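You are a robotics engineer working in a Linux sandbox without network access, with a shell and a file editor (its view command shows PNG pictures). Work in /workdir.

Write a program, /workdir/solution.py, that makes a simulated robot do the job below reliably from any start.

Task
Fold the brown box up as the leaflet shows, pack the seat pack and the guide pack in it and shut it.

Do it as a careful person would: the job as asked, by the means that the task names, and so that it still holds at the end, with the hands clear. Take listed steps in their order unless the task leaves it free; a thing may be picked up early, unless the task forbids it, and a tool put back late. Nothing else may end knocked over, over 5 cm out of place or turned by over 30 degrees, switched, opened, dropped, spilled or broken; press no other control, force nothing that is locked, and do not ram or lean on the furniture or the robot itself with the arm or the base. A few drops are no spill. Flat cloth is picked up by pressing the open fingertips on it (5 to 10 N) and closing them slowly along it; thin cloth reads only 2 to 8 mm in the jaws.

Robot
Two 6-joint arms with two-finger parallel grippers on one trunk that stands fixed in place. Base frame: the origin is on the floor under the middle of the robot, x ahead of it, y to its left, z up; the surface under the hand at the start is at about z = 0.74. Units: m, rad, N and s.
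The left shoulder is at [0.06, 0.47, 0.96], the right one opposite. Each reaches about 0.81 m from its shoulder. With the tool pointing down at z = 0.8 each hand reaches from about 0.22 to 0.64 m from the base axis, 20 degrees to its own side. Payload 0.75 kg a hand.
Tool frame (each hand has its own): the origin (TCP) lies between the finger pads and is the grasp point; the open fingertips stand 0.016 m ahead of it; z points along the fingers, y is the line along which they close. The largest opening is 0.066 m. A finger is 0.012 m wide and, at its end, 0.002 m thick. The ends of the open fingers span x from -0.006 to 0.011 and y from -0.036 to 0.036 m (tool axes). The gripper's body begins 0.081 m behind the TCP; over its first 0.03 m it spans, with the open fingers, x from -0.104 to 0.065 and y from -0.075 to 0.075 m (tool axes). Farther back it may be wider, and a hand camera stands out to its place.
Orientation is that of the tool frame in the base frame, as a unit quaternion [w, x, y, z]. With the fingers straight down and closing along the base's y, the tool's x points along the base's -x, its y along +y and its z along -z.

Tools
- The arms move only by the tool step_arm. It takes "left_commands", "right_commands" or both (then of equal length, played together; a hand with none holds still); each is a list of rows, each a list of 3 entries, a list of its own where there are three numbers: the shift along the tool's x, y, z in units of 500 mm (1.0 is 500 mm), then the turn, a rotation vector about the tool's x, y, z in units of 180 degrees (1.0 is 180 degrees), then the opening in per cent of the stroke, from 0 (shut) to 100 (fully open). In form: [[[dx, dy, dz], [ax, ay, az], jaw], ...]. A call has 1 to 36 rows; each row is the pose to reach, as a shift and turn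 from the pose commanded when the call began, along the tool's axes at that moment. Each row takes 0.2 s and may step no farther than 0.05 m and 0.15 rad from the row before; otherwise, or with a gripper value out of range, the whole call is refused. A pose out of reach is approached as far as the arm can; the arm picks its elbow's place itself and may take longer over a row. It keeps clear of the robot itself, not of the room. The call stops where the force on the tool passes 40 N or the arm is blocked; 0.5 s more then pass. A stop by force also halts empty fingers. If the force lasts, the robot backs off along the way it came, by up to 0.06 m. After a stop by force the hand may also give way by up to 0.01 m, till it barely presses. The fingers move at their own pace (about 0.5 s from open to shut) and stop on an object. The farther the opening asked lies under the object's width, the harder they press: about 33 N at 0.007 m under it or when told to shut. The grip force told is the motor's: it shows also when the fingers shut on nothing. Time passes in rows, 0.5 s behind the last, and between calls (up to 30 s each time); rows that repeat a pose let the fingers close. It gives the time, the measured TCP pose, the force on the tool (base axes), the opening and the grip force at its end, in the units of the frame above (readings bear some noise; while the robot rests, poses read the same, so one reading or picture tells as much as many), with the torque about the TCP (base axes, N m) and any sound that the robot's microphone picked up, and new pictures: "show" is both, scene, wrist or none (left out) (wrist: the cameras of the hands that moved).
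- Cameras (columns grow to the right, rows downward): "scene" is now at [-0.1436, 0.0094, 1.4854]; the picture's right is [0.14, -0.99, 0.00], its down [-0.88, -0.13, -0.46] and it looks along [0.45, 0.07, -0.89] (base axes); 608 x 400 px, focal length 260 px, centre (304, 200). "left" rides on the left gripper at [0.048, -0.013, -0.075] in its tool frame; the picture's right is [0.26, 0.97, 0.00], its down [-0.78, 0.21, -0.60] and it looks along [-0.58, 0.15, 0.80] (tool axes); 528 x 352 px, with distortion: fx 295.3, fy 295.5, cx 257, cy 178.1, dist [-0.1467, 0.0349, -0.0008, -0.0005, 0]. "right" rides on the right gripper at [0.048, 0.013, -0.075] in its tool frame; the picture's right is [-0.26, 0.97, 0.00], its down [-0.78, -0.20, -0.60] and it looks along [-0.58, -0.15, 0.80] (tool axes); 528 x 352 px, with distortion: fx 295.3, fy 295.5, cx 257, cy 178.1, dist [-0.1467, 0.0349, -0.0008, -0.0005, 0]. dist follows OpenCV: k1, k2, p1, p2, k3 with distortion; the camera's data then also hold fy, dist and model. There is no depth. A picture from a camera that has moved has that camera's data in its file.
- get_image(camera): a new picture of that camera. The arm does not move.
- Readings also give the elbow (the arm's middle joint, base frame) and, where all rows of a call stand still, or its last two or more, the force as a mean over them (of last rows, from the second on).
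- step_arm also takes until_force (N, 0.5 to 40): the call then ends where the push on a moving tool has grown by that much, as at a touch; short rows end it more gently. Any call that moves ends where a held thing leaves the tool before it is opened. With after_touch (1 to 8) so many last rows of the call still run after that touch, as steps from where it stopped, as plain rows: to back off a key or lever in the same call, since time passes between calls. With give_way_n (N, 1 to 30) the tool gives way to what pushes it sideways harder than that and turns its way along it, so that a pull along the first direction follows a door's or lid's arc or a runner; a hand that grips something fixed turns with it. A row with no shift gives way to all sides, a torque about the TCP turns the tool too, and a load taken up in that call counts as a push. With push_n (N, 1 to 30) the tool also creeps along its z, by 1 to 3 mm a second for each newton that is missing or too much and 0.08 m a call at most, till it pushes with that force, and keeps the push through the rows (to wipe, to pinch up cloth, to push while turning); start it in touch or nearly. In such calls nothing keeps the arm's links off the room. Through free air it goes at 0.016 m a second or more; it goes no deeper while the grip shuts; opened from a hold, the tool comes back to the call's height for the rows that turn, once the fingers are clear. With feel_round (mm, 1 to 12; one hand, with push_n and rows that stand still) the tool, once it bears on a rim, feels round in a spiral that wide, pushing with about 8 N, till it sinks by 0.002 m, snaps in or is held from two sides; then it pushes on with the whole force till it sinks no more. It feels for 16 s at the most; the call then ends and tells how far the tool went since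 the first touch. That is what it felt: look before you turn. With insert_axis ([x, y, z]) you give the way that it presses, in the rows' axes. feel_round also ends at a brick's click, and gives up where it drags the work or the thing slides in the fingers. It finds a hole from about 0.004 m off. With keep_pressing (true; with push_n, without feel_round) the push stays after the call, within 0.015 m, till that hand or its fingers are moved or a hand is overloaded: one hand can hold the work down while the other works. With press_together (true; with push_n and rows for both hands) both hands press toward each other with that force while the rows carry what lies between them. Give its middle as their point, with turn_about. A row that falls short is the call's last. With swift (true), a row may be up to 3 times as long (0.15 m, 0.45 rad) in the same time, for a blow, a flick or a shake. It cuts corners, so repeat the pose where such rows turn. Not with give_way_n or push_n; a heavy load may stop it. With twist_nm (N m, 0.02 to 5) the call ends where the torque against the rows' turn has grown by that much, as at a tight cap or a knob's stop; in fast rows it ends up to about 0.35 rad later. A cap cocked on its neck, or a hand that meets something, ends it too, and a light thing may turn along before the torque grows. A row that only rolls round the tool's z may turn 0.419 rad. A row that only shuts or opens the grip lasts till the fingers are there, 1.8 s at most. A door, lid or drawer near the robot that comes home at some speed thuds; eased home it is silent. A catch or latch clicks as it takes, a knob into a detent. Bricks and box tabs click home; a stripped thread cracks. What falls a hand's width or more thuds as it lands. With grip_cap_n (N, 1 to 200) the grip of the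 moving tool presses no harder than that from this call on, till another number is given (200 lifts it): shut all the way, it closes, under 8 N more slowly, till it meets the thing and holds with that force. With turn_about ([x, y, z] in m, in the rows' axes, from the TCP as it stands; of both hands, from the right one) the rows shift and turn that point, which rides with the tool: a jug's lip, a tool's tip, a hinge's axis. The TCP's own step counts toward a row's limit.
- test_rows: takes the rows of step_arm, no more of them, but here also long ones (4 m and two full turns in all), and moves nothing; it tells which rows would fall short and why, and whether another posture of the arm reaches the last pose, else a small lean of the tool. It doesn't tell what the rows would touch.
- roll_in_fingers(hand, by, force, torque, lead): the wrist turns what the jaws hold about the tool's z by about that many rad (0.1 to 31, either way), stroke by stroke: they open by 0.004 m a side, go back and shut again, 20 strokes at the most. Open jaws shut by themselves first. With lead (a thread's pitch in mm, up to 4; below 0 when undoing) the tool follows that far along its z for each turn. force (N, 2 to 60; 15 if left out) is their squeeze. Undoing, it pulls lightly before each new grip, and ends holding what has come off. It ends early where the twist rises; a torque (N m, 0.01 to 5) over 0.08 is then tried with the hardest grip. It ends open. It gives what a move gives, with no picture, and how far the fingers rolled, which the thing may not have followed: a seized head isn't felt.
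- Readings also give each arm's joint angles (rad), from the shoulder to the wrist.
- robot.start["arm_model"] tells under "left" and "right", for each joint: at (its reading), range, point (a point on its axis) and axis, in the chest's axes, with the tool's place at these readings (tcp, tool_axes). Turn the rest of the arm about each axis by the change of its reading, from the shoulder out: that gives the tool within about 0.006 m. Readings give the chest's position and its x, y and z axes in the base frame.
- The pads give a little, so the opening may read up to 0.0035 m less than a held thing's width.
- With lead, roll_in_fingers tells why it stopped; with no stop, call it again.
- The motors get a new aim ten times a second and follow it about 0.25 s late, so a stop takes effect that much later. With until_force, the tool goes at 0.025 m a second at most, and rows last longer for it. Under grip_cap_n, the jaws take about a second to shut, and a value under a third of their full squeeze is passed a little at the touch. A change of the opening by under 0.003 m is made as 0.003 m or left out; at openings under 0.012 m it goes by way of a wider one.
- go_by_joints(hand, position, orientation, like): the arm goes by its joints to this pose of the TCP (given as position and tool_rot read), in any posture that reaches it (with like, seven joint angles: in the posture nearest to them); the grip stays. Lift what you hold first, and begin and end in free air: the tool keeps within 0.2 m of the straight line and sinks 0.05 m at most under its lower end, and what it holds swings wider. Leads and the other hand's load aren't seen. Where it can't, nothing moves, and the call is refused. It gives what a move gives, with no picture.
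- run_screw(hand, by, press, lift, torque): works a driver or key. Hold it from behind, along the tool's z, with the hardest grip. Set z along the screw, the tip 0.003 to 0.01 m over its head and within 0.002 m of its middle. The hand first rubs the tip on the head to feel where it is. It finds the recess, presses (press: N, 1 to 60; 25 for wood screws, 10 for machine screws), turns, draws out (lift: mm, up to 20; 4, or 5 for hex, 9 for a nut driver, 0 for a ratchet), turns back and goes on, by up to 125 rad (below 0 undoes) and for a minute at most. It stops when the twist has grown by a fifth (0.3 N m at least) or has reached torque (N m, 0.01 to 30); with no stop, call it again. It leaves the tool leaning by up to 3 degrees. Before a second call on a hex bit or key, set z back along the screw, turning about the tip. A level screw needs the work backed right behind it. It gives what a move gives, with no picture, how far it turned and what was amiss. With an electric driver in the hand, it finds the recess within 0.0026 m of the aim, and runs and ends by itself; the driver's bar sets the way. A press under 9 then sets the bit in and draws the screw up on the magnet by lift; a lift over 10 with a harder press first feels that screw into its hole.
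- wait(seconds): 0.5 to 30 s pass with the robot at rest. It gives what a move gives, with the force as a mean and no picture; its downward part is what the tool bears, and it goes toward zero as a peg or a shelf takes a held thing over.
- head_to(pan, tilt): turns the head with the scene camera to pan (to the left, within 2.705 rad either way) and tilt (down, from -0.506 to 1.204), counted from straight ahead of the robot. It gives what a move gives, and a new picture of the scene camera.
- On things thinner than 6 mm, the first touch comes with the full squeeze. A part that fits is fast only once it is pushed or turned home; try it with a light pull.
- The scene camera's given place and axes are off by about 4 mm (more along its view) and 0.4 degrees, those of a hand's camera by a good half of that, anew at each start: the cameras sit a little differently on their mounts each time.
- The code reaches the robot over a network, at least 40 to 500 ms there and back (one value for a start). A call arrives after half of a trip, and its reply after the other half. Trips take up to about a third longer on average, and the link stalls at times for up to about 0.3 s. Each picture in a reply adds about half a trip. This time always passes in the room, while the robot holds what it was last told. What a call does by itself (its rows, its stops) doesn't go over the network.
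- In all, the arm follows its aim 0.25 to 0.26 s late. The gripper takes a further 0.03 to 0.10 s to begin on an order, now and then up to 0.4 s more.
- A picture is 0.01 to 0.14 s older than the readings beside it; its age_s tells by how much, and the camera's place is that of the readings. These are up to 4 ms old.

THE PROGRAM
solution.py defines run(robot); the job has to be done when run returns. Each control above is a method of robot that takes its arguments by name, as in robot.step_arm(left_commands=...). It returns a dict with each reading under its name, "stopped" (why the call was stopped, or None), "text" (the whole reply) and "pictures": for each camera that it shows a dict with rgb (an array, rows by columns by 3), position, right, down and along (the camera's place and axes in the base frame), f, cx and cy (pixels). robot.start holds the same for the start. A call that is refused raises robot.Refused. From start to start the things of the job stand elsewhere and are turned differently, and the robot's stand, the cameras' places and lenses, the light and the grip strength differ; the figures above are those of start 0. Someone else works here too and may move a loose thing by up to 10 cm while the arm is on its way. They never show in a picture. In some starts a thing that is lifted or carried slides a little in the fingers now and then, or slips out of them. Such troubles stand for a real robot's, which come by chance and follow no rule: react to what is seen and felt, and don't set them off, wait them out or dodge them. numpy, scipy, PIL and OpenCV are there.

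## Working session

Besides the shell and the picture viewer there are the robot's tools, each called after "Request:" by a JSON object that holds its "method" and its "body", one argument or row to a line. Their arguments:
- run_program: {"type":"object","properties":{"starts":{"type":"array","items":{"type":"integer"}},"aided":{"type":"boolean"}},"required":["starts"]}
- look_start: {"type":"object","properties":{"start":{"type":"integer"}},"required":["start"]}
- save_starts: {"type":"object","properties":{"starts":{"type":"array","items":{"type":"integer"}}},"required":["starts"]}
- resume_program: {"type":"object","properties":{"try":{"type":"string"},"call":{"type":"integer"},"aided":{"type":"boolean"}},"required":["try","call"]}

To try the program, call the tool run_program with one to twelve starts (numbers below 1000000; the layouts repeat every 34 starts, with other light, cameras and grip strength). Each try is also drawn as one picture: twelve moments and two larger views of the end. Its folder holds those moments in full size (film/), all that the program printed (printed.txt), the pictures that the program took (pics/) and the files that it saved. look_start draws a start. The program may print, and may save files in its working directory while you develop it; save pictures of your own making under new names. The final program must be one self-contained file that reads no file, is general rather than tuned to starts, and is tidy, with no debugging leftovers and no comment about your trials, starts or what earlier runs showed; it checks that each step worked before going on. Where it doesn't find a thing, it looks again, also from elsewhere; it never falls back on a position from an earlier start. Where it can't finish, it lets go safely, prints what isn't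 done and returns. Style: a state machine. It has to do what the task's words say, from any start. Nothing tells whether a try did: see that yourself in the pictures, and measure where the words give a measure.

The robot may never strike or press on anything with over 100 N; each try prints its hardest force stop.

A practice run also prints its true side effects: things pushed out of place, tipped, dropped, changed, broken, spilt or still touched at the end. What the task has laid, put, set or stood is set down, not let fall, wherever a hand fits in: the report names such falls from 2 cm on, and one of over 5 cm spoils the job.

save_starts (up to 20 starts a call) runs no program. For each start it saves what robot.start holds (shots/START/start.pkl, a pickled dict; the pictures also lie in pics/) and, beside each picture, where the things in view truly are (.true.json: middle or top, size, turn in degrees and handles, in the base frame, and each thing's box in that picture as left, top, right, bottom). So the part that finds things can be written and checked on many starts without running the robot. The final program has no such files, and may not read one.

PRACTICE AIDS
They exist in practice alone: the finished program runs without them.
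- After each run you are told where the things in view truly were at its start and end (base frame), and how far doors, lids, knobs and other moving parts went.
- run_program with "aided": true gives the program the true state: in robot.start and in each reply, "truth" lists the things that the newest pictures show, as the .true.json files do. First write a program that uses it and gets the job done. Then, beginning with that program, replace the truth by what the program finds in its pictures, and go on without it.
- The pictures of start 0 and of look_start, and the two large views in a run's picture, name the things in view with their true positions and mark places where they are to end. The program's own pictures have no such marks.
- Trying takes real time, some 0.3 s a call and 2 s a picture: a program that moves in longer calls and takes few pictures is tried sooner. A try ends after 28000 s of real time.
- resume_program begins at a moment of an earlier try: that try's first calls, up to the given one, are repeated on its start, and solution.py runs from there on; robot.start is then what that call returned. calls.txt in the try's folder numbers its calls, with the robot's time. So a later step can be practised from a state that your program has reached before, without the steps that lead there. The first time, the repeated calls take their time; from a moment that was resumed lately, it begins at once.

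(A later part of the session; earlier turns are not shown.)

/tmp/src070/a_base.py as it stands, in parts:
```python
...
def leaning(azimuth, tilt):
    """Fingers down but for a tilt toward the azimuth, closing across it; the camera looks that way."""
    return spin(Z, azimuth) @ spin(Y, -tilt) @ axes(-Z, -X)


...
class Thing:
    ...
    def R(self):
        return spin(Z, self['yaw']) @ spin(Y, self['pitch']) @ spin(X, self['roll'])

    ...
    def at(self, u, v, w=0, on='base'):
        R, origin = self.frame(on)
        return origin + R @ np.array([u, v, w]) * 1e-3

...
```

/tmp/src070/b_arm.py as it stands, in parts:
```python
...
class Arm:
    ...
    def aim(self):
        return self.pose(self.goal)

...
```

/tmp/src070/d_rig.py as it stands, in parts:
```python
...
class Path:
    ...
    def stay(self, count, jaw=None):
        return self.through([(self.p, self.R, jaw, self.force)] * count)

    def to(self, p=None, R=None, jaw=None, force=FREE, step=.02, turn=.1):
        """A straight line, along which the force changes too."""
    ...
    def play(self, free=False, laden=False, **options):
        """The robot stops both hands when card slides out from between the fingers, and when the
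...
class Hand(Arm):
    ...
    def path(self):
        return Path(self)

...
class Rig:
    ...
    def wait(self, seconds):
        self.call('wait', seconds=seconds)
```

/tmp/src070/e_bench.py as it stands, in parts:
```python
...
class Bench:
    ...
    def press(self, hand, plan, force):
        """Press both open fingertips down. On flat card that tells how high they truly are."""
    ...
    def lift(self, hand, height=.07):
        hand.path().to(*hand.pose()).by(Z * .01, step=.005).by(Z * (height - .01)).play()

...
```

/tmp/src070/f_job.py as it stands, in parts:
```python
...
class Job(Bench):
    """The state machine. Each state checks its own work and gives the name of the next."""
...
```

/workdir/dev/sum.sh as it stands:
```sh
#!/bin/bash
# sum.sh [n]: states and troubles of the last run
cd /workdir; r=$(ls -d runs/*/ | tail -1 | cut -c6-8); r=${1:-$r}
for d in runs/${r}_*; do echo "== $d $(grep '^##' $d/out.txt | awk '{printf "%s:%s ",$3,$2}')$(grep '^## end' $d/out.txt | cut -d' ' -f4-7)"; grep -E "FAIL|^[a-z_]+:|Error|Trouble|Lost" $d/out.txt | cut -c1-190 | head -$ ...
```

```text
truly, at the end (base frame, m): brown box inside top [0.372, 0.028, 0.743], turned 179.0 degrees; brown box wall top middle [0.372, 0.098, 0.785], turned to 82.8 degrees (shut 90.0, open 0.0); brown box back wall middle [0.371, -0.042, 0.763], turned to 89.0 degrees (shut 90.0, open 0.0); brown box front wall middle [0.372, 0.102, 0.763], turned to 89.4 degrees (shut 90.0, open 0.0); brown box inner wall middle [0.372, 0.095, 0.764], turned to 96.2 degrees (shut 90.0, open 0.0); brown box lid middle [0.372, 0.024, 0.783], turned to 92.7 degrees (shut 90.0, open 0.0); brown box right lid wing middle [0.294, 0.027, 0.766], turned to 87.5 degrees (shut 90.0, open 0.0);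 brown box right side middle [0.29, 0.031, 0.763], turned to 89.6 degrees (shut 90.0, open 0.0); brown box left side middle [0.453, 0.029, 0.763], turned to 89.6 degrees (shut 90.0, open 0.0)
truly, parts that move: brown box left side turns from 90 (shut) to 0 (open) degrees: 0 at the start, 0 to 142.8 on the way, 89.6 at the end; brown box left back ear turns from 90 (shut) to 0 (open) degrees: 0 at the start, -19.4 to 146.6 on the way, 86.6 at the end; brown box left front ear turns from 90 (shut) to 0 (open) degrees: -0 at the start, -19.4 to 143 on the way, 89.5 at the end; brown box left lid wing turns from 90 (shut) to 0 (open) degrees: 0 at the start, 0 to 144.8 on the way, 87.5 at the end; brown box back wall turns from 90 (shut) to 0 (open) degrees: -0 at the start, -0.9 to 90.7 on the way, 89 at the end; brown box front wall turns from 90 (shut) to 0 (open) degrees: -0 at the start, -5.8 to 92.3 on the way, 89.4 at the end; brown box wall top turns from 90 (shut) to 0 (open) degrees: -0 at the start, -0.1 to 87.3 on the way, 82.8 at the end; brown box lid turns from 90 (shut) to 0 (open) degrees: 0 at the start, -3.4 to 92.7 on the way, 92.7 at the end

start 50: the program ran to its end; ended at 991 s after 382 calls; force stops 0; side effects: none; picture: runs/070_start50/film.png
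truly, at the start (base frame, m): brown box middle [0.436, -0.062, 0.741], turned 178.0 degrees; seat pack middle [0.32, 0.204, 0.752], turned -100.0 degrees; brown box inside top [0.435, -0.064, 0.743], turned 178.0 degrees; guide pack middle [0.468, 0.232, 0.75], turned -49.0 degrees; brown box right side middle [0.332, -0.059, 0.741], turned to 0.0 degrees (shut 90.0, open 0.0); brown box right back ear middle [0.33, -0.151, 0.741], turned to 0.0 degrees (shut 90.0, open 0.0); brown box right front ear middle [0.336, 0.036, 0.741], turned to -0.0 degrees (shut 90.0, open 0.0); brown box right lid wing middle [0.336, -0.243, 0.741], turned to 0.0 degrees (shut 90.0, open 0.0); brown box inner wall middle [0.44, 0.08, 0.741], turned to 0.0 degrees (shut 90.0, open 0.0); brown box back wall middle [0.432, -0.155, 0.741], turned to -0.0 degrees (shut 90.0, open 0.0); brown box wall top middle [0.439, 0.056, 0.741], turned to -0.0 degrees (shut 90.0, open 0.0); brown box front wall middle [0.439, 0.031, 0.741], turned to -0.0 degrees (shut 90.0, open 0.0); brown box lid middle [0.43, -0.243, 0.741], turned to 0.0 degrees (shut 90.0, open 0.0); brown box left front ear middle [0.542, 0.03, 0.741], turned to -0.0 degrees (shut 90.0, open 0.0); brown box left side middle [0.539, -0.066, 0.741], turned to 0.0 degrees (shut 90.0, open 0.0); brown box left back ear middle [0.535, -0.158, 0.741], turned to 0.0 degrees (shut 90.0, open 0.0)
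truly, at the end (base frame, m): brown box inside top [0.374, 0.025, 0.743], turned -180.0 degrees; brown box wall top middle [0.374, 0.095, 0.785], turned to 89.9 degrees (shut 90.0, open 0.0); brown box front wall middle [0.374, 0.098, 0.763], turned to 89.3 degrees (shut 90.0, open 0.0); brown box back wall middle [0.374, -0.045, 0.763], turned to 89.5 degrees (shut 90.0, open 0.0); brown box inner wall middle [0.374, 0.091, 0.763], turned to 89.1 degrees (shut 90.0, open 0.0); brown box lid middle [0.374, 0.021, 0.782], turned to 92.8 degrees (shut 90.0, open 0.0); brown box right lid wing middle [0.296, 0.023, 0.766], turned to 87.5 degrees (shut 90.0, open 0.0); brown box right side middle [0.292, 0.026, 0.763], turned to 89.5 degrees (shut 90.0, open 0.0); brown box left side middle [0.456, 0.027, 0.763], turned to 89.4 degrees (shut 90.0, open 0.0); leaflet middle [0.733, -0.116, 0.873], turned -108.0 degrees
truly, parts that move: brown box right side turns from 90 (shut) to 0 (open) degrees: 0 at the start, 0 to 144.1 on the way, 89.5 at the end; brown box right back ear turns from 90 (shut) to 0 (open) degrees: 0 at the start, -9.1 to 146.3 on the way, 89.5 at the end; brown box right front ear turns from 90 (shut) to 0 (open) degrees: -0 at the start, -22.8 to 145.6 on the way, 89.5 at the end; brown box right lid wing turns from 90 (shut) to 0 (open) degrees: 0 at the start, 0 to 145 on the way, 87.5 at the end; brown box inner wall turns from 90 (shut) to 0 (open) degrees: 0 at the start, 0 to 121.4 on the way, 89.1 at the end; brown box back wall turns from 90 (shut) to 0 (open) degrees: -0 at the start, -0.9 to 90.6 on the way, 89.5 at the end; brown box wall top turns from 90 (shut) to 0 (open) degrees: -0 at the start, -0.1 to 94 on the way, 89.9 at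 the end; brown box front wall turns from 90 (shut) to 0 (open) degrees: -0 at the start, -4 to 90.7 on the way, 89.3 at the end

start 51: the program ran to its end; ended at 1046 s after 393 calls; force stops 2, the hardest at 40 N; side effects: none; picture: runs/070_start51/film.png
truly, at the start (base frame, m): brown box middle [0.388, 0.015, 0.741], turned 175.0 degrees; seat pack middle [0.349, 0.347, 0.752], turned 72.0 degrees; brown box inside top [0.388, 0.013, 0.743], turned 175.0 degrees; guide pack middle [0.453, 0.274, 0.75], turned -45.0 degrees; brown box back wall middle [0.38, -0.078, 0.741], turned to -0.0 degrees (shut 90.0, open 0.0); brown box right back ear middle [0.277, -0.068, 0.741], turned to 0.0 degrees (shut 90.0, open 0.0); brown box right side middle [0.285, 0.024, 0.741], turned to 0.0 degrees (shut 90.0, open 0.0); brown box lid middle [0.372, -0.166, 0.741], turned to 0.0 degrees (shut 90.0, open 0.0); brown box right lid wing middle [0.279, -0.16, 0.741], turned to 0.0 degrees (shut 90.0, open 0.0); brown box left back ear middle [0.482, -0.086, 0.741], turned to 0.0 degrees (shut 90.0, open 0.0); brown box left side middle [0.491, 0.006, 0.741], turned to 0.0 degrees (shut 90.0, open 0.0); brown box front wall middle [0.396, 0.108, 0.741], turned to -0.0 degrees (shut 90.0, open 0.0); brown box left lid wing middle [0.465, -0.176, 0.741], turned to 0.0 degrees (shut 90.0, open 0.0); brown box right front ear middle [0.293, 0.119, 0.741], turned to -0.0 degrees (shut 90.0, open 0.0); brown box wall top middle [0.398, 0.133, 0.741], turned to -0.0 degrees (shut 90.0, open 0.0); brown box lid flap middle [0.365, -0.249, 0.741], turned to 0.0 degrees (shut 90.0, open 0.0)
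truly, at the end (base frame, m): brown box inside top [0.371, 0.023, 0.743], turned -180.0 degrees; brown box wall top middle [0.371, 0.093, 0.785], turned to 87.9 degrees (shut 90.0, open 0.0); brown box front wall middle [0.371, 0.096, 0.763], turned to 89.3 degrees (shut 90.0, open 0.0); brown box back wall middle [0.372, -0.047, 0.763], turned to 90.4 degrees (shut 90.0, open 0.0); brown box inner wall middle [0.371, 0.089, 0.764], turned to 91.2 degrees (shut 90.0, open 0.0); brown box lid middle [0.371, 0.02, 0.781], turned to 92.4 degrees (shut 90.0, open 0.0); brown box right side middle [0.29, 0.024, 0.763], turned to 89.6 degrees (shut 90.0, open 0.0); brown box left side middle [0.453, 0.024, 0.763], turned to 89.5 degrees (shut 90.0, open 0.0); leaflet middle [0.701, -0.083, 0.873], turned -109.0 degrees
truly, parts that move: brown box back wall turns from 90 (shut) to 0 (open) degrees: -0 at the start, -0.9 to 90.6 on the way, 90.4 at the end; brown box right back ear turns from 90 (shut) to 0 (open) degrees: 0 at the start, -14.7 to 146.2 on the way, 89.8 at the end; brown box right side turns from 90 (shut) to 0 (open) degrees: 0 at the start, 0 to 141.4 on the way, 89.6 at the end; brown box lid turns from 90 (shut) to 0 (open) degrees: 0 at the start, -4 to 92.6 on the way, 92.4 at the end; brown box right lid wing turns from 90 (shut) to 0 (open) degrees: 0 at the start, -0.2 to 144.3 on the way, 87.5 at the end; brown box left back ear turns from 90 (shut) to 0 (open) degrees: 0 at the start, -14.9 to 146.2 on the way, 86.9 at the end; brown box left side turns from 90 (shut) to 0 (open) degrees: 0 at the start, 0 to 141.4 on the way, 89.5 at the end; brown box front wall turns from 90 (shut) to 0 (open) degrees: -0 at the start, -4.2 to 90.8 on the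 way, 89.3 at the end

start 52: the program ran to its end; ended at 984 s after 389 calls; force stops 0; side effects: none; picture: runs/070_start52/film.png
truly, at the start (base frame, m): brown box middle [0.376, 0.014, 0.741], turned -146.0 degrees; seat pack middle [0.34, 0.221, 0.752], turned 35.0 degrees; brown box inside top [0.377, 0.013, 0.743], turned -146.0 degrees; guide pack middle [0.459, 0.2, 0.75], turned -12.0 degrees; brown box right side middle [0.29, -0.044, 0.741], turned to 0.0 degrees (shut 90.0, open 0.0); brown box left front ear middle [0.407, 0.151, 0.741], turned to -0.0 degrees (shut 90.0, open 0.0); brown box right back ear middle [0.343, -0.12, 0.741], turned to 0.0 degrees (shut 90.0, open 0.0); brown box right front ear middle [0.237, 0.035, 0.741], turned to -0.0 degrees (shut 90.0, open 0.0); brown box back wall middle [0.428, -0.063, 0.741], turned to -0.0 degrees (shut 90.0, open 0.0); brown box inner wall middle [0.295, 0.132, 0.741], turned to 0.0 degrees (shut 90.0, open 0.0); brown box front wall middle [0.323, 0.091, 0.741], turned to -0.0 degrees (shut 90.0, open 0.0); brown box wall top middle [0.309, 0.112, 0.741], turned to -0.0 degrees (shut 90.0, open 0.0); brown box right lid wing middle [0.402, -0.19, 0.741], turned to 0.0 degrees (shut 90.0, open 0.0); brown box left side middle [0.461, 0.072, 0.741], turned to 0.0 degrees (shut 90.0, open 0.0); brown box lid middle [0.478, -0.136, 0.741], turned to 0.0 degrees (shut 90.0, open 0.0); brown box left back ear middle [0.513, -0.005, 0.741], turned to 0.0 degrees (shut 90.0, open 0.0)
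truly, at the end (base frame, m): brown box inside top [0.374, 0.029, 0.743], turned -180.0 degrees; brown box wall top middle [0.374, 0.099, 0.784], turned to 91.1 degrees (shut 90.0, open 0.0); brown box front wall middle [0.374, 0.102, 0.763], turned to 89.3 degrees (shut 90.0, open 0.0); brown box back wall middle [0.375, -0.041, 0.763], turned to 90.5 degrees (shut 90.0, open 0.0); brown box inner wall middle [0.374, 0.095, 0.763], turned to 88.0 degrees (shut 90.0, open 0.0); brown box lid middle [0.374, 0.026, 0.781], turned to 92.3 degrees (shut 90.0, open 0.0); brown box right lid wing middle [0.297, 0.027, 0.765], turned to 87.5 degrees (shut 90.0, open 0.0); brown box right side middle [0.293, 0.03, 0.763], turned to 89.6 degrees (shut 90.0, open 0.0); brown box left side middle [0.456, 0.031, 0.763], turned to 89.6 degrees (shut 90.0, open 0.0); leaflet middle [0.688, -0.081, 0.873], turned -80.0 degrees
truly, parts that move: brown box right side turns from 90 (shut) to 0 (open) degrees: 0 at the start, 0 to 142.4 on the way, 89.6 at the end; brown box left front ear turns from 90 (shut) to 0 (open) degrees: -0 at the start, -18.5 to 145.6 on the way, 89.5 at the end; brown box right back ear turns from 90 (shut) to 0 (open) degrees: 0 at the start, -18.1 to 146.6 on the way, 89.9 at the end; brown box right front ear turns from 90 (shut) to 0 (open) degrees: -0 at the start, -18.2 to 145.6 on the way, 89.5 at the end; brown box back wall turns from 90 (shut) to 0 (open) degrees: -0 at the start, -1.1 to 90.7 on the way, 90.5 at the end; brown box inner wall turns from 90 (shut) to 0 (open) degrees: 0 at the start, 0 to 121.8 on the way, 88 at the end; brown box front wall turns from 90 (shut) to 0 (open) degrees: -0 at the start, -4.6 to 90.7 on the way,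 89.3 at the end; brown box wall top turns from 90 (shut) to 0 (open) degrees: -0 at the start, -0.1 to 95 on the way, 91.1 at the end

start 53: the program ran to its end; ended at 1139 s after 398 calls; force stops 0; side effects: none; picture: runs/070_start53/film.png
truly, at the start (base frame, m): brown box middle [0.368, -0.125, 0.741], turned 151.0 degrees; seat pack middle [0.347, 0.139, 0.752], turned -75.0 degrees; brown box inside top [0.367, -0.126, 0.743], turned 151.0 degrees; guide pack middle [0.461, 0.12, 0.75], turned 37.0 degrees; brown box right front ear middle [0.324, 0.009, 0.741], turned to -0.0 degrees (shut 90.0, open 0.0); brown box inner wall middle [0.437, 0.0, 0.741], turned to 0.0 degrees (shut 90.0, open 0.0); brown box wall top middle [0.425, -0.022, 0.741], turned to -0.0 degrees (shut 90.0, open 0.0); brown box front wall middle [0.413, -0.043, 0.741], turned to -0.0 degrees (shut 90.0, open 0.0); brown box right side middle [0.278, -0.074, 0.741], turned to 0.0 degrees (shut 90.0, open 0.0); brown box back wall middle [0.322, -0.206, 0.741], turned to -0.0 degrees (shut 90.0, open 0.0); brown box right back ear middle [0.233, -0.155, 0.741], turned to 0.0 degrees (shut 90.0, open 0.0); brown box left side middle [0.458, -0.175, 0.741], turned to 0.0 degrees (shut 90.0, open 0.0); brown box left back ear middle [0.412, -0.256, 0.741], turned to 0.0 degrees (shut 90.0, open 0.0); brown box lid middle [0.279, -0.283, 0.741], turned to 0.0 degrees (shut 90.0, open 0.0); brown box right lid wing middle [0.197, -0.24, 0.741], turned to 0.0 degrees (shut 90.0, open 0.0); brown box left front ear middle [0.504, -0.092, 0.741], turned to -0.0 degrees (shut 90.0, open 0.0)
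truly, at the end (base frame, m): brown box inside top [0.363, 0.025, 0.743], turned 180.0 degrees; brown box wall top middle [0.363, 0.095, 0.785], turned to 86.6 degrees (shut 90.0, open 0.0); brown box front wall middle [0.364, 0.098, 0.763], turned to 89.3 degrees (shut 90.0, open 0.0); brown box back wall middle [0.363, -0.045, 0.763], turned to 90.5 degrees (shut 90.0, open 0.0); brown box inner wall middle [0.363, 0.091, 0.764], turned to 92.5 degrees (shut 90.0, open 0.0); brown box lid middle [0.363, 0.022, 0.781], turned to 92.3 degrees (shut 90.0, open 0.0); brown box right lid wing middle [0.285, 0.024, 0.765], turned to 87.5 degrees (shut 90.0, open 0.0); brown box right side middle [0.282, 0.027, 0.763], turned to 89.5 degrees (shut 90.0, open 0.0); brown box left side middle [0.445, 0.026, 0.763], turned to 89.5 degrees (shut 90.0, open 0.0); leaflet middle [0.713, -0.161, 0.873], turned -80.0 degrees
truly, parts that move: brown box right front ear turns from 90 (shut) to 0 (open) degrees: -0 at the start, -21.4 to 146.1 on the way, 89.5 at the end; brown box inner wall turns from 90 (shut) to 0 (open) degrees: 0 at the start, 0 to 121.6 on the way, 92.5 at the end; brown box wall top turns from 90 (shut) to 0 (open) degrees: -0 at the start, -0.1 to 91 on the way, 86.6 at the end; brown box front wall turns from 90 (shut) to 0 (open) degrees: -0 at the start, -3.9 to 90.7 on the way, 89.3 at the end; brown box right side turns from 90 (shut) to 0 (open) degrees: 0 at the start, 0 to 143.5 on the way, 89.5 at the end; brown box back wall turns from 90 (shut) to 0 (open) degrees: -0 at the start, -0.9 to 90.7 on the way, 90.5 at the end; brown box right back ear turns from 90 (shut) to 0 (open) degrees: 0 at the start, -21.3 to 146.6 on the way, 89.9 at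 the end; brown box left side turns from 90 (shut) to 0 (open) degrees: 0 at the start, 0 to 142.8 on the way, 89.5 at the end

start 54: the program ran to its end; ended at 1190 s after 472 calls; force stops 1, the hardest at 40 N; side effects: none; picture: runs/070_start54/film.png
truly, at the start (base frame, m): brown box middle [0.343, -0.165, 0.741], turned 15.0 degrees; seat pack middle [0.316, 0.238, 0.752], turned -174.0 degrees; brown box inside top [0.342, -0.163, 0.743], turned 15.0 degrees; guide pack middle [0.436, 0.153, 0.75], turned -103.0 degrees; brown box right lid wing middle [0.384, 0.037, 0.741], turned to 0.0 degrees (shut 90.0, open 0.0); brown box lid flap middle [0.273, 0.091, 0.741], turned to 0.0 degrees (shut 90.0, open 0.0); brown box lid middle [0.295, 0.01, 0.741], turned to 0.0 degrees (shut 90.0, open 0.0); brown box right back ear middle [0.417, -0.048, 0.741], turned to 0.0 degrees (shut 90.0, open 0.0); brown box left back ear middle [0.219, -0.103, 0.741], turned to 0.0 degrees (shut 90.0, open 0.0); brown box back wall middle [0.318, -0.075, 0.741], turned to -0.0 degrees (shut 90.0, open 0.0); brown box left side middle [0.243, -0.192, 0.741], turned to 0.0 degrees (shut 90.0, open 0.0); brown box left lid wing middle [0.204, -0.012, 0.741], turned to 0.0 degrees (shut 90.0, open 0.0); brown box left front ear middle [0.268, -0.284, 0.741], turned to -0.0 degrees (shut 90.0, open 0.0); brown box front wall middle [0.367, -0.255, 0.741], turned to -0.0 degrees (shut 90.0, open 0.0); brown box right side middle [0.442, -0.138, 0.741], turned to 0.0 degrees (shut 90.0, open 0.0); brown box wall top middle [0.374, -0.279, 0.741], turned to -0.0 degrees (shut 90.0, open 0.0)
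truly, at the end (base frame, m): brown box inside top [0.374, 0.03, 0.743], turned -179.0 degrees; brown box wall top middle [0.373, 0.1, 0.785], turned to 89.0 degrees (shut 90.0, open 0.0); brown box front wall middle [0.373, 0.103, 0.763], turned to 89.3 degrees (shut 90.0, open 0.0); brown box inner wall middle [0.373, 0.096, 0.763], turned to 90.1 degrees (shut 90.0, open 0.0); brown box back wall middle [0.375, -0.041, 0.763], turned to 89.3 degrees (shut 90.0, open 0.0); brown box lid middle [0.374, 0.026, 0.782], turned to 93.2 degrees (shut 90.0, open 0.0); brown box right side middle [0.292, 0.03, 0.763], turned to 89.6 degrees (shut 90.0, open 0.0); brown box right lid wing middle [0.296, 0.026, 0.765], turned to 87.5 degrees (shut 90.0, open 0.0); brown box left side middle [0.456, 0.033, 0.763], turned to 89.6 degrees (shut 90.0, open 0.0); leaflet middle [0.656, -0.08, 0.873], turned -82.0 degrees
truly, parts that move: brown box right lid wing turns from 90 (shut) to 0 (open) degrees: 0 at the start, 0 to 143.1 on the way, 87.5 at the end; brown box lid flap turns from 90 (shut) to 0 (open) degrees: 0 at the start, -11.5 to 133.1 on the way, 86.8 at the end; brown box lid turns from 90 (shut) to 0 (open) degrees: 0 at the start, -2.7 to 93.2 on the way, 93.2 at the end; brown box right back ear turns from 90 (shut) to 0 (open) degrees: 0 at the start, -9.9 to 146.5 on the way, 89.5 at the end; brown box left back ear turns from 90 (shut) to 0 (open) degrees: 0 at the start, -13.5 to 146.2 on the way, 86.9 at the end; brown box back wall turns from 90 (shut) to 0 (open) degrees: -0 at the start, -0.9 to 90.7 on the way, 89.3 at the end; brown box left side turns from 90 (shut) to 0 (open) degrees: 0 at the start, 0 to 140.8 on the way, 89.6 at the end; brown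 box left lid wing turns from 90 (shut) to 0 (open) degrees: 0 at the start, 0 to 144.4 on the way, 87.5 at the end

start 55: the program ran to its end; ended at 1100 s after 424 calls; force stops 1, the hardest at 40 N; side effects: none; picture: runs/070_start55/film.png
truly, at the start (base frame, m): brown box middle [0.505, -0.169, 0.741], turned 167.0 degrees; seat pack middle [0.408, 0.103, 0.752], turned -166.0 degrees; brown box inside top [0.505, -0.171, 0.743], turned 167.0 degrees; guide pack middle [0.55, 0.056, 0.75], turned 79.0 degrees; brown box right side middle [0.405, -0.146, 0.741], turned to 0.0 degrees (shut 90.0, open 0.0); brown box right back ear middle [0.385, -0.237, 0.741], turned to 0.0 degrees (shut 90.0, open 0.0); brown box right front ear middle [0.426, -0.053, 0.741], turned to -0.0 degrees (shut 90.0, open 0.0); brown box right lid wing middle [0.374, -0.328, 0.741], turned to 0.0 degrees (shut 90.0, open 0.0); brown box back wall middle [0.485, -0.26, 0.741], turned to -0.0 degrees (shut 90.0, open 0.0); brown box front wall middle [0.526, -0.078, 0.741], turned to -0.0 degrees (shut 90.0, open 0.0); brown box wall top middle [0.531, -0.054, 0.741], turned to -0.0 degrees (shut 90.0, open 0.0); brown box lid middle [0.466, -0.346, 0.741], turned to 0.0 degrees (shut 90.0, open 0.0); brown box inner wall middle [0.537, -0.03, 0.741], turned to 0.0 degrees (shut 90.0, open 0.0); brown box left side middle [0.606, -0.191, 0.741], turned to 0.0 degrees (shut 90.0, open 0.0); brown box left back ear middle [0.586, -0.282, 0.741], turned to 0.0 degrees (shut 90.0, open 0.0); brown box lid flap middle [0.448, -0.427, 0.741], turned to 0.0 degrees (shut 90.0, open 0.0)
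truly, at the end (base frame, m): brown box inside top [0.377, 0.021, 0.743], turned -180.0 degrees; brown box wall top middle [0.377, 0.091, 0.785], turned to 77.4 degrees (shut 90.0, open 0.0); brown box back wall middle [0.377, -0.049, 0.763], turned to 90.2 degrees (shut 90.0, open 0.0); brown box front wall middle [0.377, 0.095, 0.763], turned to 89.5 degrees (shut 90.0, open 0.0); brown box inner wall middle [0.377, 0.088, 0.765], turned to 101.4 degrees (shut 90.0, open 0.0); brown box lid middle [0.377, 0.018, 0.781], turned to 92.7 degrees (shut 90.0, open 0.0); brown box right lid wing middle [0.299, 0.02, 0.765], turned to 87.5 degrees (shut 90.0, open 0.0); brown box right side middle [0.295, 0.023, 0.763], turned to 89.5 degrees (shut 90.0, open 0.0); brown box left side middle [0.458, 0.023, 0.763], turned to 89.5 degrees (shut 90.0, open 0.0)
truly, parts that move: brown box right side turns from 90 (shut) to 0 (open) degrees: 0 at the start, 0 to 144.2 on the way, 89.5 at the end; brown box right back ear turns from 90 (shut) to 0 (open) degrees: 0 at the start, -9.4 to 146.5 on the way, 89.6 at the end; brown box right front ear turns from 90 (shut) to 0 (open) degrees: -0 at the start, -23.2 to 146.2 on the way, 89.5 at the end; brown box right lid wing turns from 90 (shut) to 0 (open) degrees: 0 at the start, 0 to 144.4 on the way, 87.5 at the end; brown box back wall turns from 90 (shut) to 0 (open) degrees: -0 at the start, -0.9 to 90.6 on the way, 90.2 at the end; brown box front wall turns from 90 (shut) to 0 (open) degrees: -0 at the start, -3.6 to 92.1 on the way, 89.5 at the end; brown box wall top turns from 90 (shut) to 0 (open) degrees: -0 at the start, -0.1 to 81.6 on the way, 77.4 at the end; brown box lid turns from 90 (shut) to 0 (open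) degrees: 0 at the start, -1.6 to 92.7 on the way, 92.7 at the end

start 56: the program ran to its end; ended at 1122 s after 396 calls; force stops 1, the hardest at 40 N; side effects: none; picture: runs/070_start56/film.png
truly, at the start (base frame, m): brown box middle [0.398, -0.152, 0.741], turned -149.0 degrees; seat pack middle [0.318, 0.095, 0.752], turned -159.0 degrees; brown box inside top [0.399, -0.153, 0.743], turned -149.0 degrees; guide pack middle [0.475, 0.126, 0.75], turned -144.0 degrees; brown box left front ear middle [0.438, -0.017, 0.741], turned to -0.0 degrees (shut 90.0, open 0.0); brown box right side middle [0.31, -0.205, 0.741], turned to 0.0 degrees (shut 90.0, open 0.0); brown box right back ear middle [0.357, -0.284, 0.741], turned to 0.0 degrees (shut 90.0, open 0.0); brown box back wall middle [0.446, -0.232, 0.741], turned to -0.0 degrees (shut 90.0, open 0.0); brown box inner wall middle [0.325, -0.029, 0.741], turned to 0.0 degrees (shut 90.0, open 0.0); brown box wall top middle [0.338, -0.05, 0.741], turned to -0.0 degrees (shut 90.0, open 0.0); brown box right front ear middle [0.261, -0.122, 0.741], turned to -0.0 degrees (shut 90.0, open 0.0); brown box front wall middle [0.351, -0.072, 0.741], turned to -0.0 degrees (shut 90.0, open 0.0); brown box right lid wing middle [0.412, -0.358, 0.741], turned to 0.0 degrees (shut 90.0, open 0.0); brown box lid middle [0.491, -0.308, 0.741], turned to 0.0 degrees (shut 90.0, open 0.0); brown box left side middle [0.487, -0.099, 0.741], turned to 0.0 degrees (shut 90.0, open 0.0); brown box left back ear middle [0.534, -0.179, 0.741], turned to 0.0 degrees (shut 90.0, open 0.0)
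truly, at the end (base frame, m): brown box wall top middle [0.375, 0.104, 0.785], turned to 87.2 degrees (shut 90.0, open 0.0); brown box front wall middle [0.374, 0.107, 0.763], turned to 89.3 degrees (shut 90.0, open 0.0); brown box back wall middle [0.377, -0.037, 0.763], turned to 88.0 degrees (shut 90.0, open 0.0); brown box inner wall middle [0.375, 0.1, 0.764], turned to 91.8 degrees (shut 90.0, open 0.0); brown box lid flap middle [0.375, 0.096, 0.766], turned to 87.1 degrees (shut 90.0, open 0.0); brown box lid middle [0.376, 0.029, 0.784], turned to 92.6 degrees (shut 90.0, open 0.0); brown box right lid wing middle [0.298, 0.03, 0.768], turned to 87.5 degrees (shut 90.0, open 0.0); brown box right side middle [0.294, 0.034, 0.763], turned to 89.6 degrees (shut 90.0, open 0.0); brown box left side middle [0.457, 0.037, 0.763], turned to 89.6 degrees (shut 90.0, open 0.0); leaflet middle [0.726, -0.249, 0.873], turned -90.0 degrees
truly, parts that move: brown box left front ear turns from 90 (shut) to 0 (open) degrees: -0 at the start, -18.1 to 146 on the way, 89.5 at the end; brown box right side turns from 90 (shut) to 0 (open) degrees: 0 at the start, 0 to 144 on the way, 89.6 at the end; brown box right back ear turns from 90 (shut) to 0 (open) degrees: 0 at the start, -9.3 to 147 on the way, 89.4 at the end; brown box back wall turns from 90 (shut) to 0 (open) degrees: -0 at the start, -0.9 to 90.7 on the way, 88 at the end; brown box inner wall turns from 90 (shut) to 0 (open) degrees: 0 at the start, 0 to 121.5 on the way, 91.8 at the end; brown box wall top turns from 90 (shut) to 0 (open) degrees: -0 at the start, -0.1 to 91.9 on the way, 87.2 at the end; brown box right front ear turns from 90 (shut) to 0 (open) degrees: -0 at the start, -22.5 to 146.2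 on the way, 89.5 at the end; brown box front wall turns from 90 (shut) to 0 (open) degrees: -0 at the start, -3 to 90.7 on the way, 89.3 at the end

start 57: the program ran to its end; ended at 968 s after 383 calls; force stops 0; side effects: none; picture: runs/070_start57/film.png
truly, at the start (base frame, m): brown box middle [0.433, -0.032, 0.741], turned 166.0 degrees; seat pack middle [0.31, 0.201, 0.752], turned -48.0 degrees; brown box inside top [0.433, -0.033, 0.743], turned 166.0 degrees; guide pack middle [0.469, 0.253, 0.75], turned -165.0 degrees; brown box right back ear middle [0.31, -0.096, 0.741], turned to 0.0 degrees (shut 90.0, open 0.0); brown box right side middle [0.333, -0.006, 0.741], turned to 0.0 degrees (shut 90.0, open 0.0); brown box right lid wing middle [0.297, -0.187, 0.741], turned to 0.0 degrees (shut 90.0, open 0.0); brown box back wall middle [0.41, -0.122, 0.741], turned to -0.0 degrees (shut 90.0, open 0.0); brown box right front ear middle [0.357, 0.086, 0.741], turned to -0.0 degrees (shut 90.0, open 0.0); brown box lid middle [0.388, -0.207, 0.741], turned to 0.0 degrees (shut 90.0, open 0.0); brown box front wall middle [0.456, 0.059, 0.741], turned to -0.0 degrees (shut 90.0, open 0.0); brown box inner wall middle [0.468, 0.107, 0.741], turned to 0.0 degrees (shut 90.0, open 0.0); brown box wall top middle [0.462, 0.083, 0.741], turned to -0.0 degrees (shut 90.0, open 0.0); brown box left back ear middle [0.51, -0.147, 0.741], turned to 0.0 degrees (shut 90.0, open 0.0); brown box left side middle [0.533, -0.057, 0.741], turned to 0.0 degrees (shut 90.0, open 0.0); brown box lid flap middle [0.368, -0.288, 0.741], turned to 0.0 degrees (shut 90.0, open 0.0)
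truly, at the end (base frame, m): brown box inside top [0.369, 0.028, 0.743], turned -180.0 degrees; brown box wall top middle [0.369, 0.098, 0.785], turned to 89.2 degrees (shut 90.0, open 0.0); brown box front wall middle [0.369, 0.101, 0.763], turned to 89.3 degrees (shut 90.0, open 0.0); brown box back wall middle [0.369, -0.042, 0.763], turned to 90.5 degrees (shut 90.0, open 0.0); brown box inner wall middle [0.369, 0.094, 0.763], turned to 89.8 degrees (shut 90.0, open 0.0); brown box lid middle [0.369, 0.025, 0.781], turned to 92.3 degrees (shut 90.0, open 0.0); brown box right side middle [0.287, 0.029, 0.763], turned to 89.5 degrees (shut 90.0, open 0.0); brown box left side middle [0.451, 0.029, 0.763], turned to 89.4 degrees (shut 90.0, open 0.0); leaflet middle [0.705, -0.159, 0.873], turned -107.0 degrees
truly, parts that move: brown box right back ear turns from 90 (shut) to 0 (open) degrees: 0 at the start, -18.5 to 146 on the way, 89.9 at the end; brown box right side turns from 90 (shut) to 0 (open) degrees: 0 at the start, 0 to 142.5 on the way, 89.5 at the end; brown box right lid wing turns from 90 (shut) to 0 (open) degrees: 0 at the start, -0.3 to 144 on the way, 87.5 at the end; brown box back wall turns from 90 (shut) to 0 (open) degrees: -0 at the start, -0.9 to 90.7 on the way, 90.5 at the end; brown box right front ear turns from 90 (shut) to 0 (open) degrees: -0 at the start, -18.6 to 145.4 on the way, 89.5 at the end; brown box lid turns from 90 (shut) to 0 (open) degrees: 0 at the start, -3.7 to 92.3 on the way, 92.3 at the end; brown box front wall turns from 90 (shut) to 0 (open) degrees: -0 at the start, -2.8 to 90.7 on the way, 89.3 at the end; brown box inner wall turns from 90 (shut) to 0 (open) degrees: 0 at the start, 0 to 122.3 on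 the way, 89.8 at the end
```

```bash
cd /workdir && dev/sum.sh | sed -E 's/look:0 calibrate:[0-9]+ //' | cut -c1-330
```

```text
== runs/070_start14 clear_table:49 turn_blank:74 raise_sides:74 fold_ears:173 crease_front:224 crease_inner:247 roll_front:259 latch_front:269 seat_front:291 crease_back:299 fold_lid:311 pack:356 shut:387 417:end t 1094 real 1342
== runs/070_start34 clear_table:49 turn_blank:74 raise_sides:74 fold_ears:154 crease_front:205 crease_inner:228 roll_front:240 latch_front:250 seat_front:276 crease_back:283 fold_lid:295 pack:340 shut:371 401:end t 1051 real 1241
== runs/070_start44 clear_table:49 turn_blank:74 raise_sides:74 fold_ears:150 crease_front:201 crease_inner:224 roll_front:236 latch_front:246 seat_front:268 crease_back:275 fold_lid:287 pack:332 recover:339 look:346 pack:353 shut:383 413:end t 1123 real 1302
 v 339 grip.approach seat  sl FAIL 0.00/80 s0 moved[0 0 0] err[31.7 66.1 0.3] p0 r-0 tilt 0 z 752/752 |  
pack: the seat pack is not where it was
== runs/070_start46 clear_table:49 turn_blank:52 raise_sides:127 fold_ears:203 crease_front:254 crease_inner:277 roll_front:289 recover:301 look:310 crease_front:312 crease_inner:313 roll_front:313 latch_front:324 seat_front:346 crease_back:353 fold_lid:365 pack:410 shut:441 471:end t 1289 real 1582
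roll_front: the fingers do not get down the front wall
== runs/070_start50 clear_table:49 turn_blank:63 raise_sides:63 fold_ears:139 crease_front:190 crease_inner:213 roll_front:225 latch_front:235 seat_front:257 crease_back:264 fold_lid:276 pack:321 shut:352 382:end t 990 real 1150
== runs/070_start51 clear_table:49 turn_blank:52 raise_sides:52 fold_ears:150 crease_front:200 crease_inner:223 roll_front:235 latch_front:245 seat_front:267 crease_back:274 fold_lid:286 pack:331 shut:362 393:end t 1045 real 1299
== runs/070_start52 clear_table:49 turn_blank:63 raise_sides:63 fold_ears:145 crease_front:195 crease_inner:218 roll_front:230 latch_front:240 seat_front:264 crease_back:271 fold_lid:283 pack:328 shut:359 389:end t 984 real 1206
== runs/070_start53 clear_table:49 turn_blank:74 raise_sides:74 fold_ears:154 crease_front:205 crease_inner:228 roll_front:240 latch_front:251 seat_front:273 crease_back:280 fold_lid:292 pack:337 shut:368 398:end t 1137 real 1426
== runs/070_start54 clear_table:49 turn_blank:63 raise_sides:153 fold_ears:229 crease_front:279 crease_inner:303 roll_front:315 latch_front:325 seat_front:347 crease_back:354 fold_lid:366 pack:411 shut:442 472:end t 1190 real 1642
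== runs/070_start55 clear_table:49 recover:55 look:62 clear_table:69 turn_blank:95 raise_sides:95 fold_ears:181 crease_front:231 crease_inner:254 roll_front:266 latch_front:277 seat_front:299 crease_back:306 fold_lid:318 pack:363 shut:394 424:end t 1099 real 1333
clear_table: the left hand reads a width of 0.0 mm
 v 67 find.seek seat  sl FAIL 0.85/91 s1 moved[0 0 0] err[-5.0 -2.0 14.0] p0 r0 tilt 0 z 752/752 |  
 v 67 find.seek seat  sl FAIL 0.85/92 s0 moved[0 0 0] err[-5.0 -2.0 14.0] p0 r0 tilt 0 z 752/752 |  
== runs/070_start56 clear_table:49 turn_blank:74 raise_sides:74 fold_ears:154 crease_front:204 crease_inner:227 roll_front:239 latch_front:249 seat_front:271 crease_back:278 fold_lid:290 pack:335 shut:366 396:end t 1120 real 1442
== runs/070_start57 clear_table:49 turn_blank:63 raise_sides:63 fold_ears:139 crease_front:190 crease_inner:213 roll_front:225 latch_front:235 seat_front:257 crease_back:264 fold_lid:276 pack:321 shut:352 383:end t 967 real 1157
 v 352 pack guide sl FAIL 0.55/55 s1 moved[0 0 0] err[-2.7 -2.0 -1.1] p0 r0 tilt 0 z 753/753 |  
```

```bash
cd /workdir && for s in 55 46 57; do echo "=== $s"; awk '/^## [0-9]+ roll_front/{p=1} /^## [0-9]+ crease_back/{p=0} p' runs/070_start$s/out.txt | grep -v "approach\|watch" | cut -c1-170 | tail -32; done; grep -h "top [0-9]" runs/070_start55/out.txt | tail -5 | cut -c1-170
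```

```text
=== 55
## 266 roll_front t 615 real 645  
  m 270 roll_front.press r[-20.4 -11.4 2.7] e[-0 1 -1] F[-2 -3 -6] w65.9  
  m 274 roll_front l[-28.3 55.7 57.8] e[2 -0 -0] F[-1 -2 4] w62.2 front 91 fe+ 90 fe- 90 
  m 275 roll_front l[-30.3 54.5 31.9] e[-0 -1 2] F[-0 -6 -10] w40.3 box[385 -45 0] top 9 inner 93 fe+ 103 fe- 104 
  m 277 roll_front l[-28.0 65.4 23.8] e[2 -3 8] F[-1 -1 4] w8.9 box[386 -47 0] top 52 inner 124 side+ 87 side- 87 fe+ 90 fe- 90 STOP stopped in row 16 (left hand): the fo
## 277 latch_front t 651 real 695  
  m 278 latch_front l[-28.7 65.6 24.0] e[-1 0 0] F[-1 1 3] w10.0 top 54 inner 121 
  m 279 latch_front.lift r[-18.3 -15.2 22.2] e[1 -1 -1] F[-2 -3 -0] w65.9 box[385 -48 1]  
  m 280 latch_front r[55.9 61.5 70.0] e[1 2 0] F[-1 -1 -0] w27.0  
 v 282 latch_front brown sr ok 0.86/208 s5 moved[-2 -5 1] err[-7.4 -0.8 0.6] inner 118/121 side+ 81/87 side- 83/87 fe- 86/90 |  
  m 283 latch_front r[54.4 66.5 51.0] e[-1 0 -2] F[0 2 1] w0.4  
  m 284 latch_front r[54.2 66.3 51.0] e[-1 -0 -3] F[-1 -3 8] w0.4  
  m 285 latch_front r[57.3 67.6 56.6] e[1 1 2] F[-0 -2 4] w0.4  
  m 286 latch_front r[55.6 66.0 48.6] e[1 0 1] F[-1 -1 -4] w0.4 top 55 tilt 2 
  m 287 latch_front r[55.3 65.3 48.2] e[1 -1 1] F[-1 4 -14] w0.7 top 57 tilt 2 
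  m 288 latch_front r[55.0 65.3 47.5] e[1 -1 -0] F[-2 4 -16] w0.7 box[385 -49 2] top 66 inner 113 tilt 2 
  m 289 latch_front l[-31.5 71.2 23.9] e[-3 2 -4] F[-1 1 -1] w9.2 box[382 -48 1] top 80 inner 100 side+ 89 heard: click, click
  m 291 latch_front r[51.2 65.1 45.1] e[-3 -1 -2] F[-1 0 -1] w0.4  
  m 292 latch_front l[-32.2 71.2 23.5] e[-0 -0 0] F[1 -1 -4] w9.2  
  m 293 latch_front.release l[-56.3 69.0 76.6] e[-1 -3 9] F[-1 3 0] w33.7 inner 98 
  m 294 latch_front r[54.1 -39.7 100.0] e[-1 0 0] F[-1 -3 5] w0.4  
 v 299 latch_front.survey brown slr ok 0.94/791 s16 moved[-4 -1 0] err[-7.8 -2.2 0.7] top 58/80 inner 130/98 side+ 81/89 side- 83/89 fe- 85/90 |  
## 299 seat_front t 696 real 762  
  m 303 seat_front.press l[-1.2 65.5 46.9] e[-1 -2 1] F[-2 3 -12] w65.9  
  m 305 seat_front.lift l[-3.1 62.6 125.8] e[-2 -3 9] F[-2 3 17] w65.9  
=== 46
  m 303 let_go.lift l[-60.0 63.7 180.7] e[-3 -1 2] F[-7 11 11] w33.0 inner 73 
  m 304 let_go.release r[-20.4 -31.7 48.4] e[-2 -1 -0] F[-1 -3 4] w65.6 box[378 -54 -1]  
  m 305 let_go.lift r[-20.6 -31.2 179.1] e[-0 1 1] F[-1 -3 4] w65.6  
 v 310 recover.survey brown slr ok 0.84/646 s5 moved[0 -4 -1] err[0.5 -1.4 0.1] front 49/52 top 40/12 inner 44/73 |  
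## 310 look t 776 real 879  
## 312 crease_front t 781 real 882  
## 313 crease_inner t 784 real 884  
## 313 roll_front t 784 real 884  
  m 317 roll_front.press r[-18.2 -11.8 2.8] e[2 0 -1] F[-1 -1 -10] w65.3  
  m 321 roll_front l[-28.9 56.6 55.7] e[1 0 -2] F[-2 0 7] w62.6 box[376 -56 -1] front 91 side+ 85 fe- 90 
  m 323 roll_front l[-31.8 55.4 24.6] e[-2 -1 -5] F[-3 0 0] w39.8 box[376 -58 -1] front 88 top 16 inner 99 STOP stopped in row 16 (left hand): the held thing left the too
  m 324 roll_front l[-32.2 65.0 16.3] e[-2 -4 1] F[-1 1 3] w8.8 front 91 top 56 inner 122 side+ 87 side- 87 
## 324 latch_front t 817 real 926  
  m 325 latch_front l[-32.1 65.0 16.3] e[0 0 -0] F[1 -2 -8] w9.5 top 57 
  m 326 latch_front.lift r[-17.5 -14.4 21.9] e[-0 -1 -1] F[-3 -5 9] w65.6 top 58 inner 120 
  m 327 latch_front r[54.5 59.4 68.1] e[-0 -1 -2] F[-1 -1 1] w29.6  
 v 329 latch_front brown sr ok 0.90/187 s2 moved[-1 -4 1] err[0.4 -2.1 -0.2] top 55/59 side+ 83/88 side- 84/88 fe- 87/90 |  
  m 330 latch_front r[58.2 69.2 55.7] e[3 3 3] F[-0 1 -1] w0.0 top 59 
  m 331 latch_front r[52.1 63.9 50.6] e[-1 -1 0] F[2 3 -4] w0.0  
  m 332 latch_front r[54.0 65.8 51.4] e[-1 -1 -0] F[-1 -1 0] w0.0  
  m 333 latch_front r[55.3 67.3 48.3] e[-0 0 1] F[-0 -0 2] w0.0  
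  m 334 latch_front r[55.5 66.9 47.8] e[-0 0 0] F[-2 0 -8] w0.0 top 63 inner 116 
  m 335 latch_front r[55.5 66.7 47.1] e[-0 -0 -0] F[-2 2 -13] w0.0 top 68 inner 112 
  m 336 latch_front l[-32.0 68.8 12.6] e[-1 1 -3] F[-2 2 -4] w9.2 top 80 inner 100 heard: click, click
  m 338 latch_front r[53.8 67.0 45.8] e[-2 0 -2] F[-1 -0 -1] w0.0 top 82 inner 98 side+ 89 side- 89 
  m 339 latch_front l[-33.4 69.3 10.9] e[-0 -0 -0] F[2 -1 -5] w9.2  
  m 340 latch_front.release l[-57.9 69.4 55.5] e[-1 -1 0] F[-2 2 3] w33.3  
  m 341 latch_front r[55.2 -38.0 100.4] e[0 2 0] F[-1 -3 6] w0.0 top 80 
 v 346 latch_front.survey brown slr ok 0.85/786 s5 moved[-3 0 0] err[-0.8 -2.6 0.5] top 58/80 inner 130/98 side+ 84/89 side- 84/89 fe- 86/90 |  
## 346 seat_front t 865 real 988  
  m 350 seat_front.press l[-1.1 66.5 44.6] e[-1 -1 -1] F[-2 3 -13] w66.0 top 82 
  m 352 seat_front.lift l[-0.9 64.7 117.6] e[0 -2 4] F[-2 2 7] w66.0 top 86 inner 93 
=== 57
## 225 roll_front t 506 real 530  
  m 229 roll_front.press r[-18.4 -10.7 3.4] e[2 1 -0] F[-1 -2 -11] w65.5  
  m 233 roll_front l[-29.3 54.0 60.2] e[1 -2 2] F[-1 1 4] w62.2 front 90 fe+ 90 fe- 90 
  m 234 roll_front l[-29.7 53.8 31.6] e[0 -2 2] F[-1 -6 -15] w39.8 box[382 -47 1] top 8 inner 97 
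  m 235 roll_front l[-29.0 63.5 21.1] e[1 -5 5] F[-1 -0 1] w8.7 top 55 inner 122 side- 87 
## 235 latch_front t 539 real 569  
  m 236 latch_front l[-29.1 63.4 21.2] e[-0 -0 0] F[-1 0 1] w9.2 top 56 inner 121 
  m 237 latch_front.lift r[-19.2 -13.8 21.1] e[-0 -1 -2] F[-3 -5 4] w65.8  
  m 238 latch_front r[57.3 58.7 69.6] e[2 -1 -0] F[1 3 -2] w26.9 box[382 -48 1]  
 v 240 latch_front brown sr ok 0.93/179 s1 moved[-1 -2 0] err[-1.4 1.6 -0.4] fe- 86/90 |  
  m 241 latch_front r[58.7 66.8 51.3] e[4 0 -1] F[1 3 -1] w0.0  
  m 242 latch_front r[53.8 65.7 52.5] e[1 -1 -1] F[0 1 0] w0.0  
  m 243 latch_front r[53.6 67.4 55.7] e[0 1 2] F[-1 -1 2] w0.0  
  m 244 latch_front r[54.9 69.0 50.0] e[1 3 3] F[3 2 1] w0.0  
  m 245 latch_front r[54.5 68.8 49.5] e[0 3 2] F[-1 1 -11] w0.0 top 61 inner 119 
  m 246 latch_front r[54.2 68.7 49.0] e[-0 2 2] F[-2 2 -15] w0.0 top 66 inner 114 side+ 88 
  m 247 latch_front l[-30.6 65.6 19.3] e[-1 1 -3] F[-2 2 -5] w9.2 top 81 inner 100 heard: click, click
  m 249 latch_front r[52.2 67.0 46.3] e[-2 1 -1] F[-1 -1 -1] w0.0 box[379 -48 1] top 90 inner 91 side- 89 
  m 250 latch_front l[-31.3 66.0 18.1] e[0 0 -0] F[2 -1 -5] w9.2  
  m 251 latch_front.release l[-54.8 66.9 59.5] e[1 -0 -2] F[-3 3 3] w33.3  
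  m 252 latch_front r[56.6 -39.1 98.0] e[2 1 -2] F[-0 -0 0] w0.0 top 88 
 v 257 latch_front.survey brown slr ok 0.96/741 s5 moved[-2 -0 -0] err[-1.4 0.9 -0.3] top 59/88 inner 128/91 side- 84/89 fe- 86/90 |  
## 257 seat_front t 582 real 631  
  m 261 seat_front.press l[1.5 68.2 45.0] e[2 1 -0] F[-2 2 -15] w66.1 top 89 
  m 263 seat_front.lift l[2.3 68.3 112.9] e[1 0 -2] F[-1 1 7] w66.1 top 92 inner 87 side+ 90 
 v 381 pack brown sl ok 0.83/510 s5 moved[0 0 0] err[-5.0 -0.6 0.3] top 88/78 inner 92/101 side+ 83/89 fe- 85/90 |  
 v 389 pack.carry brown sl ok 0.93/406 s3 moved[-0 0 -0] err[-5.5 -0.6 0.2] top 88/78 inner 92/101 side+ 84/89 fe- 85/90 |  
 v 398 press.approach brown sl ok 0.90/391 s2 moved[0 -0 0] err[-5.0 -0.8 0.2] top 88/78 inner 92/101 side+ 84/89 fe- 85/90 |  
 v 402 tuck.approach brown sr ok 0.96/310 s2 moved[-0 -0 -0] err[-5.3 -1.0 -0.0] top 88/78 inner 92/101 side+ 84/88 fe- 85/90 |  
 v 424 shut.survey brown slr ok 0.88/776 s13 moved[-1 -2 0] err[-5.9 -1.8 0.1] top 87/77 inner 92/101 lid 89/93 flap 71/88 side+ 84/90 fe- 85/90 be+ 85/90 be- 84/90 wing+
```

```bash
cd /workdir && cat > /tmp/x.py <<'EOF'

def seat_front(self):
    box,hand=self.box,self.left
    for v,tilt,force,wig in TRIES:
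        print('TRY',v,tilt,force,wig)
        self.press(hand, lambda: (box.at(0, v, 45.5), box.R @ leaning(-90, tilt)), force)
        if wig:
            p,f=hand.aim()[0],hand.force[:3]
            for d in (1,-1,1,-1,0): hand.path().to(force=f+box.R@np.array(wig)*d).stay(1).play()
        self.rig.wait(3); print('top',self.rig.robot.tb['top'])
        self.lift(hand,.03); print('top after',self.rig.robot.tb['top'])
    return 'crease_back'
Job.seat_front=seat_front
EOF
python3 dev/build.py from=070_start55:299 state=seat_front extra=/tmp/x.py until=crease_back "TRIES=[(67,-8,26,0),(67,-20,26,0),(62,0,26,0),(67,-8,26,(6,0,0)),(67,-8,26,(0,5,0)),(67,8,26,0),(67,-8,34,0)]"
```

```text
built
```

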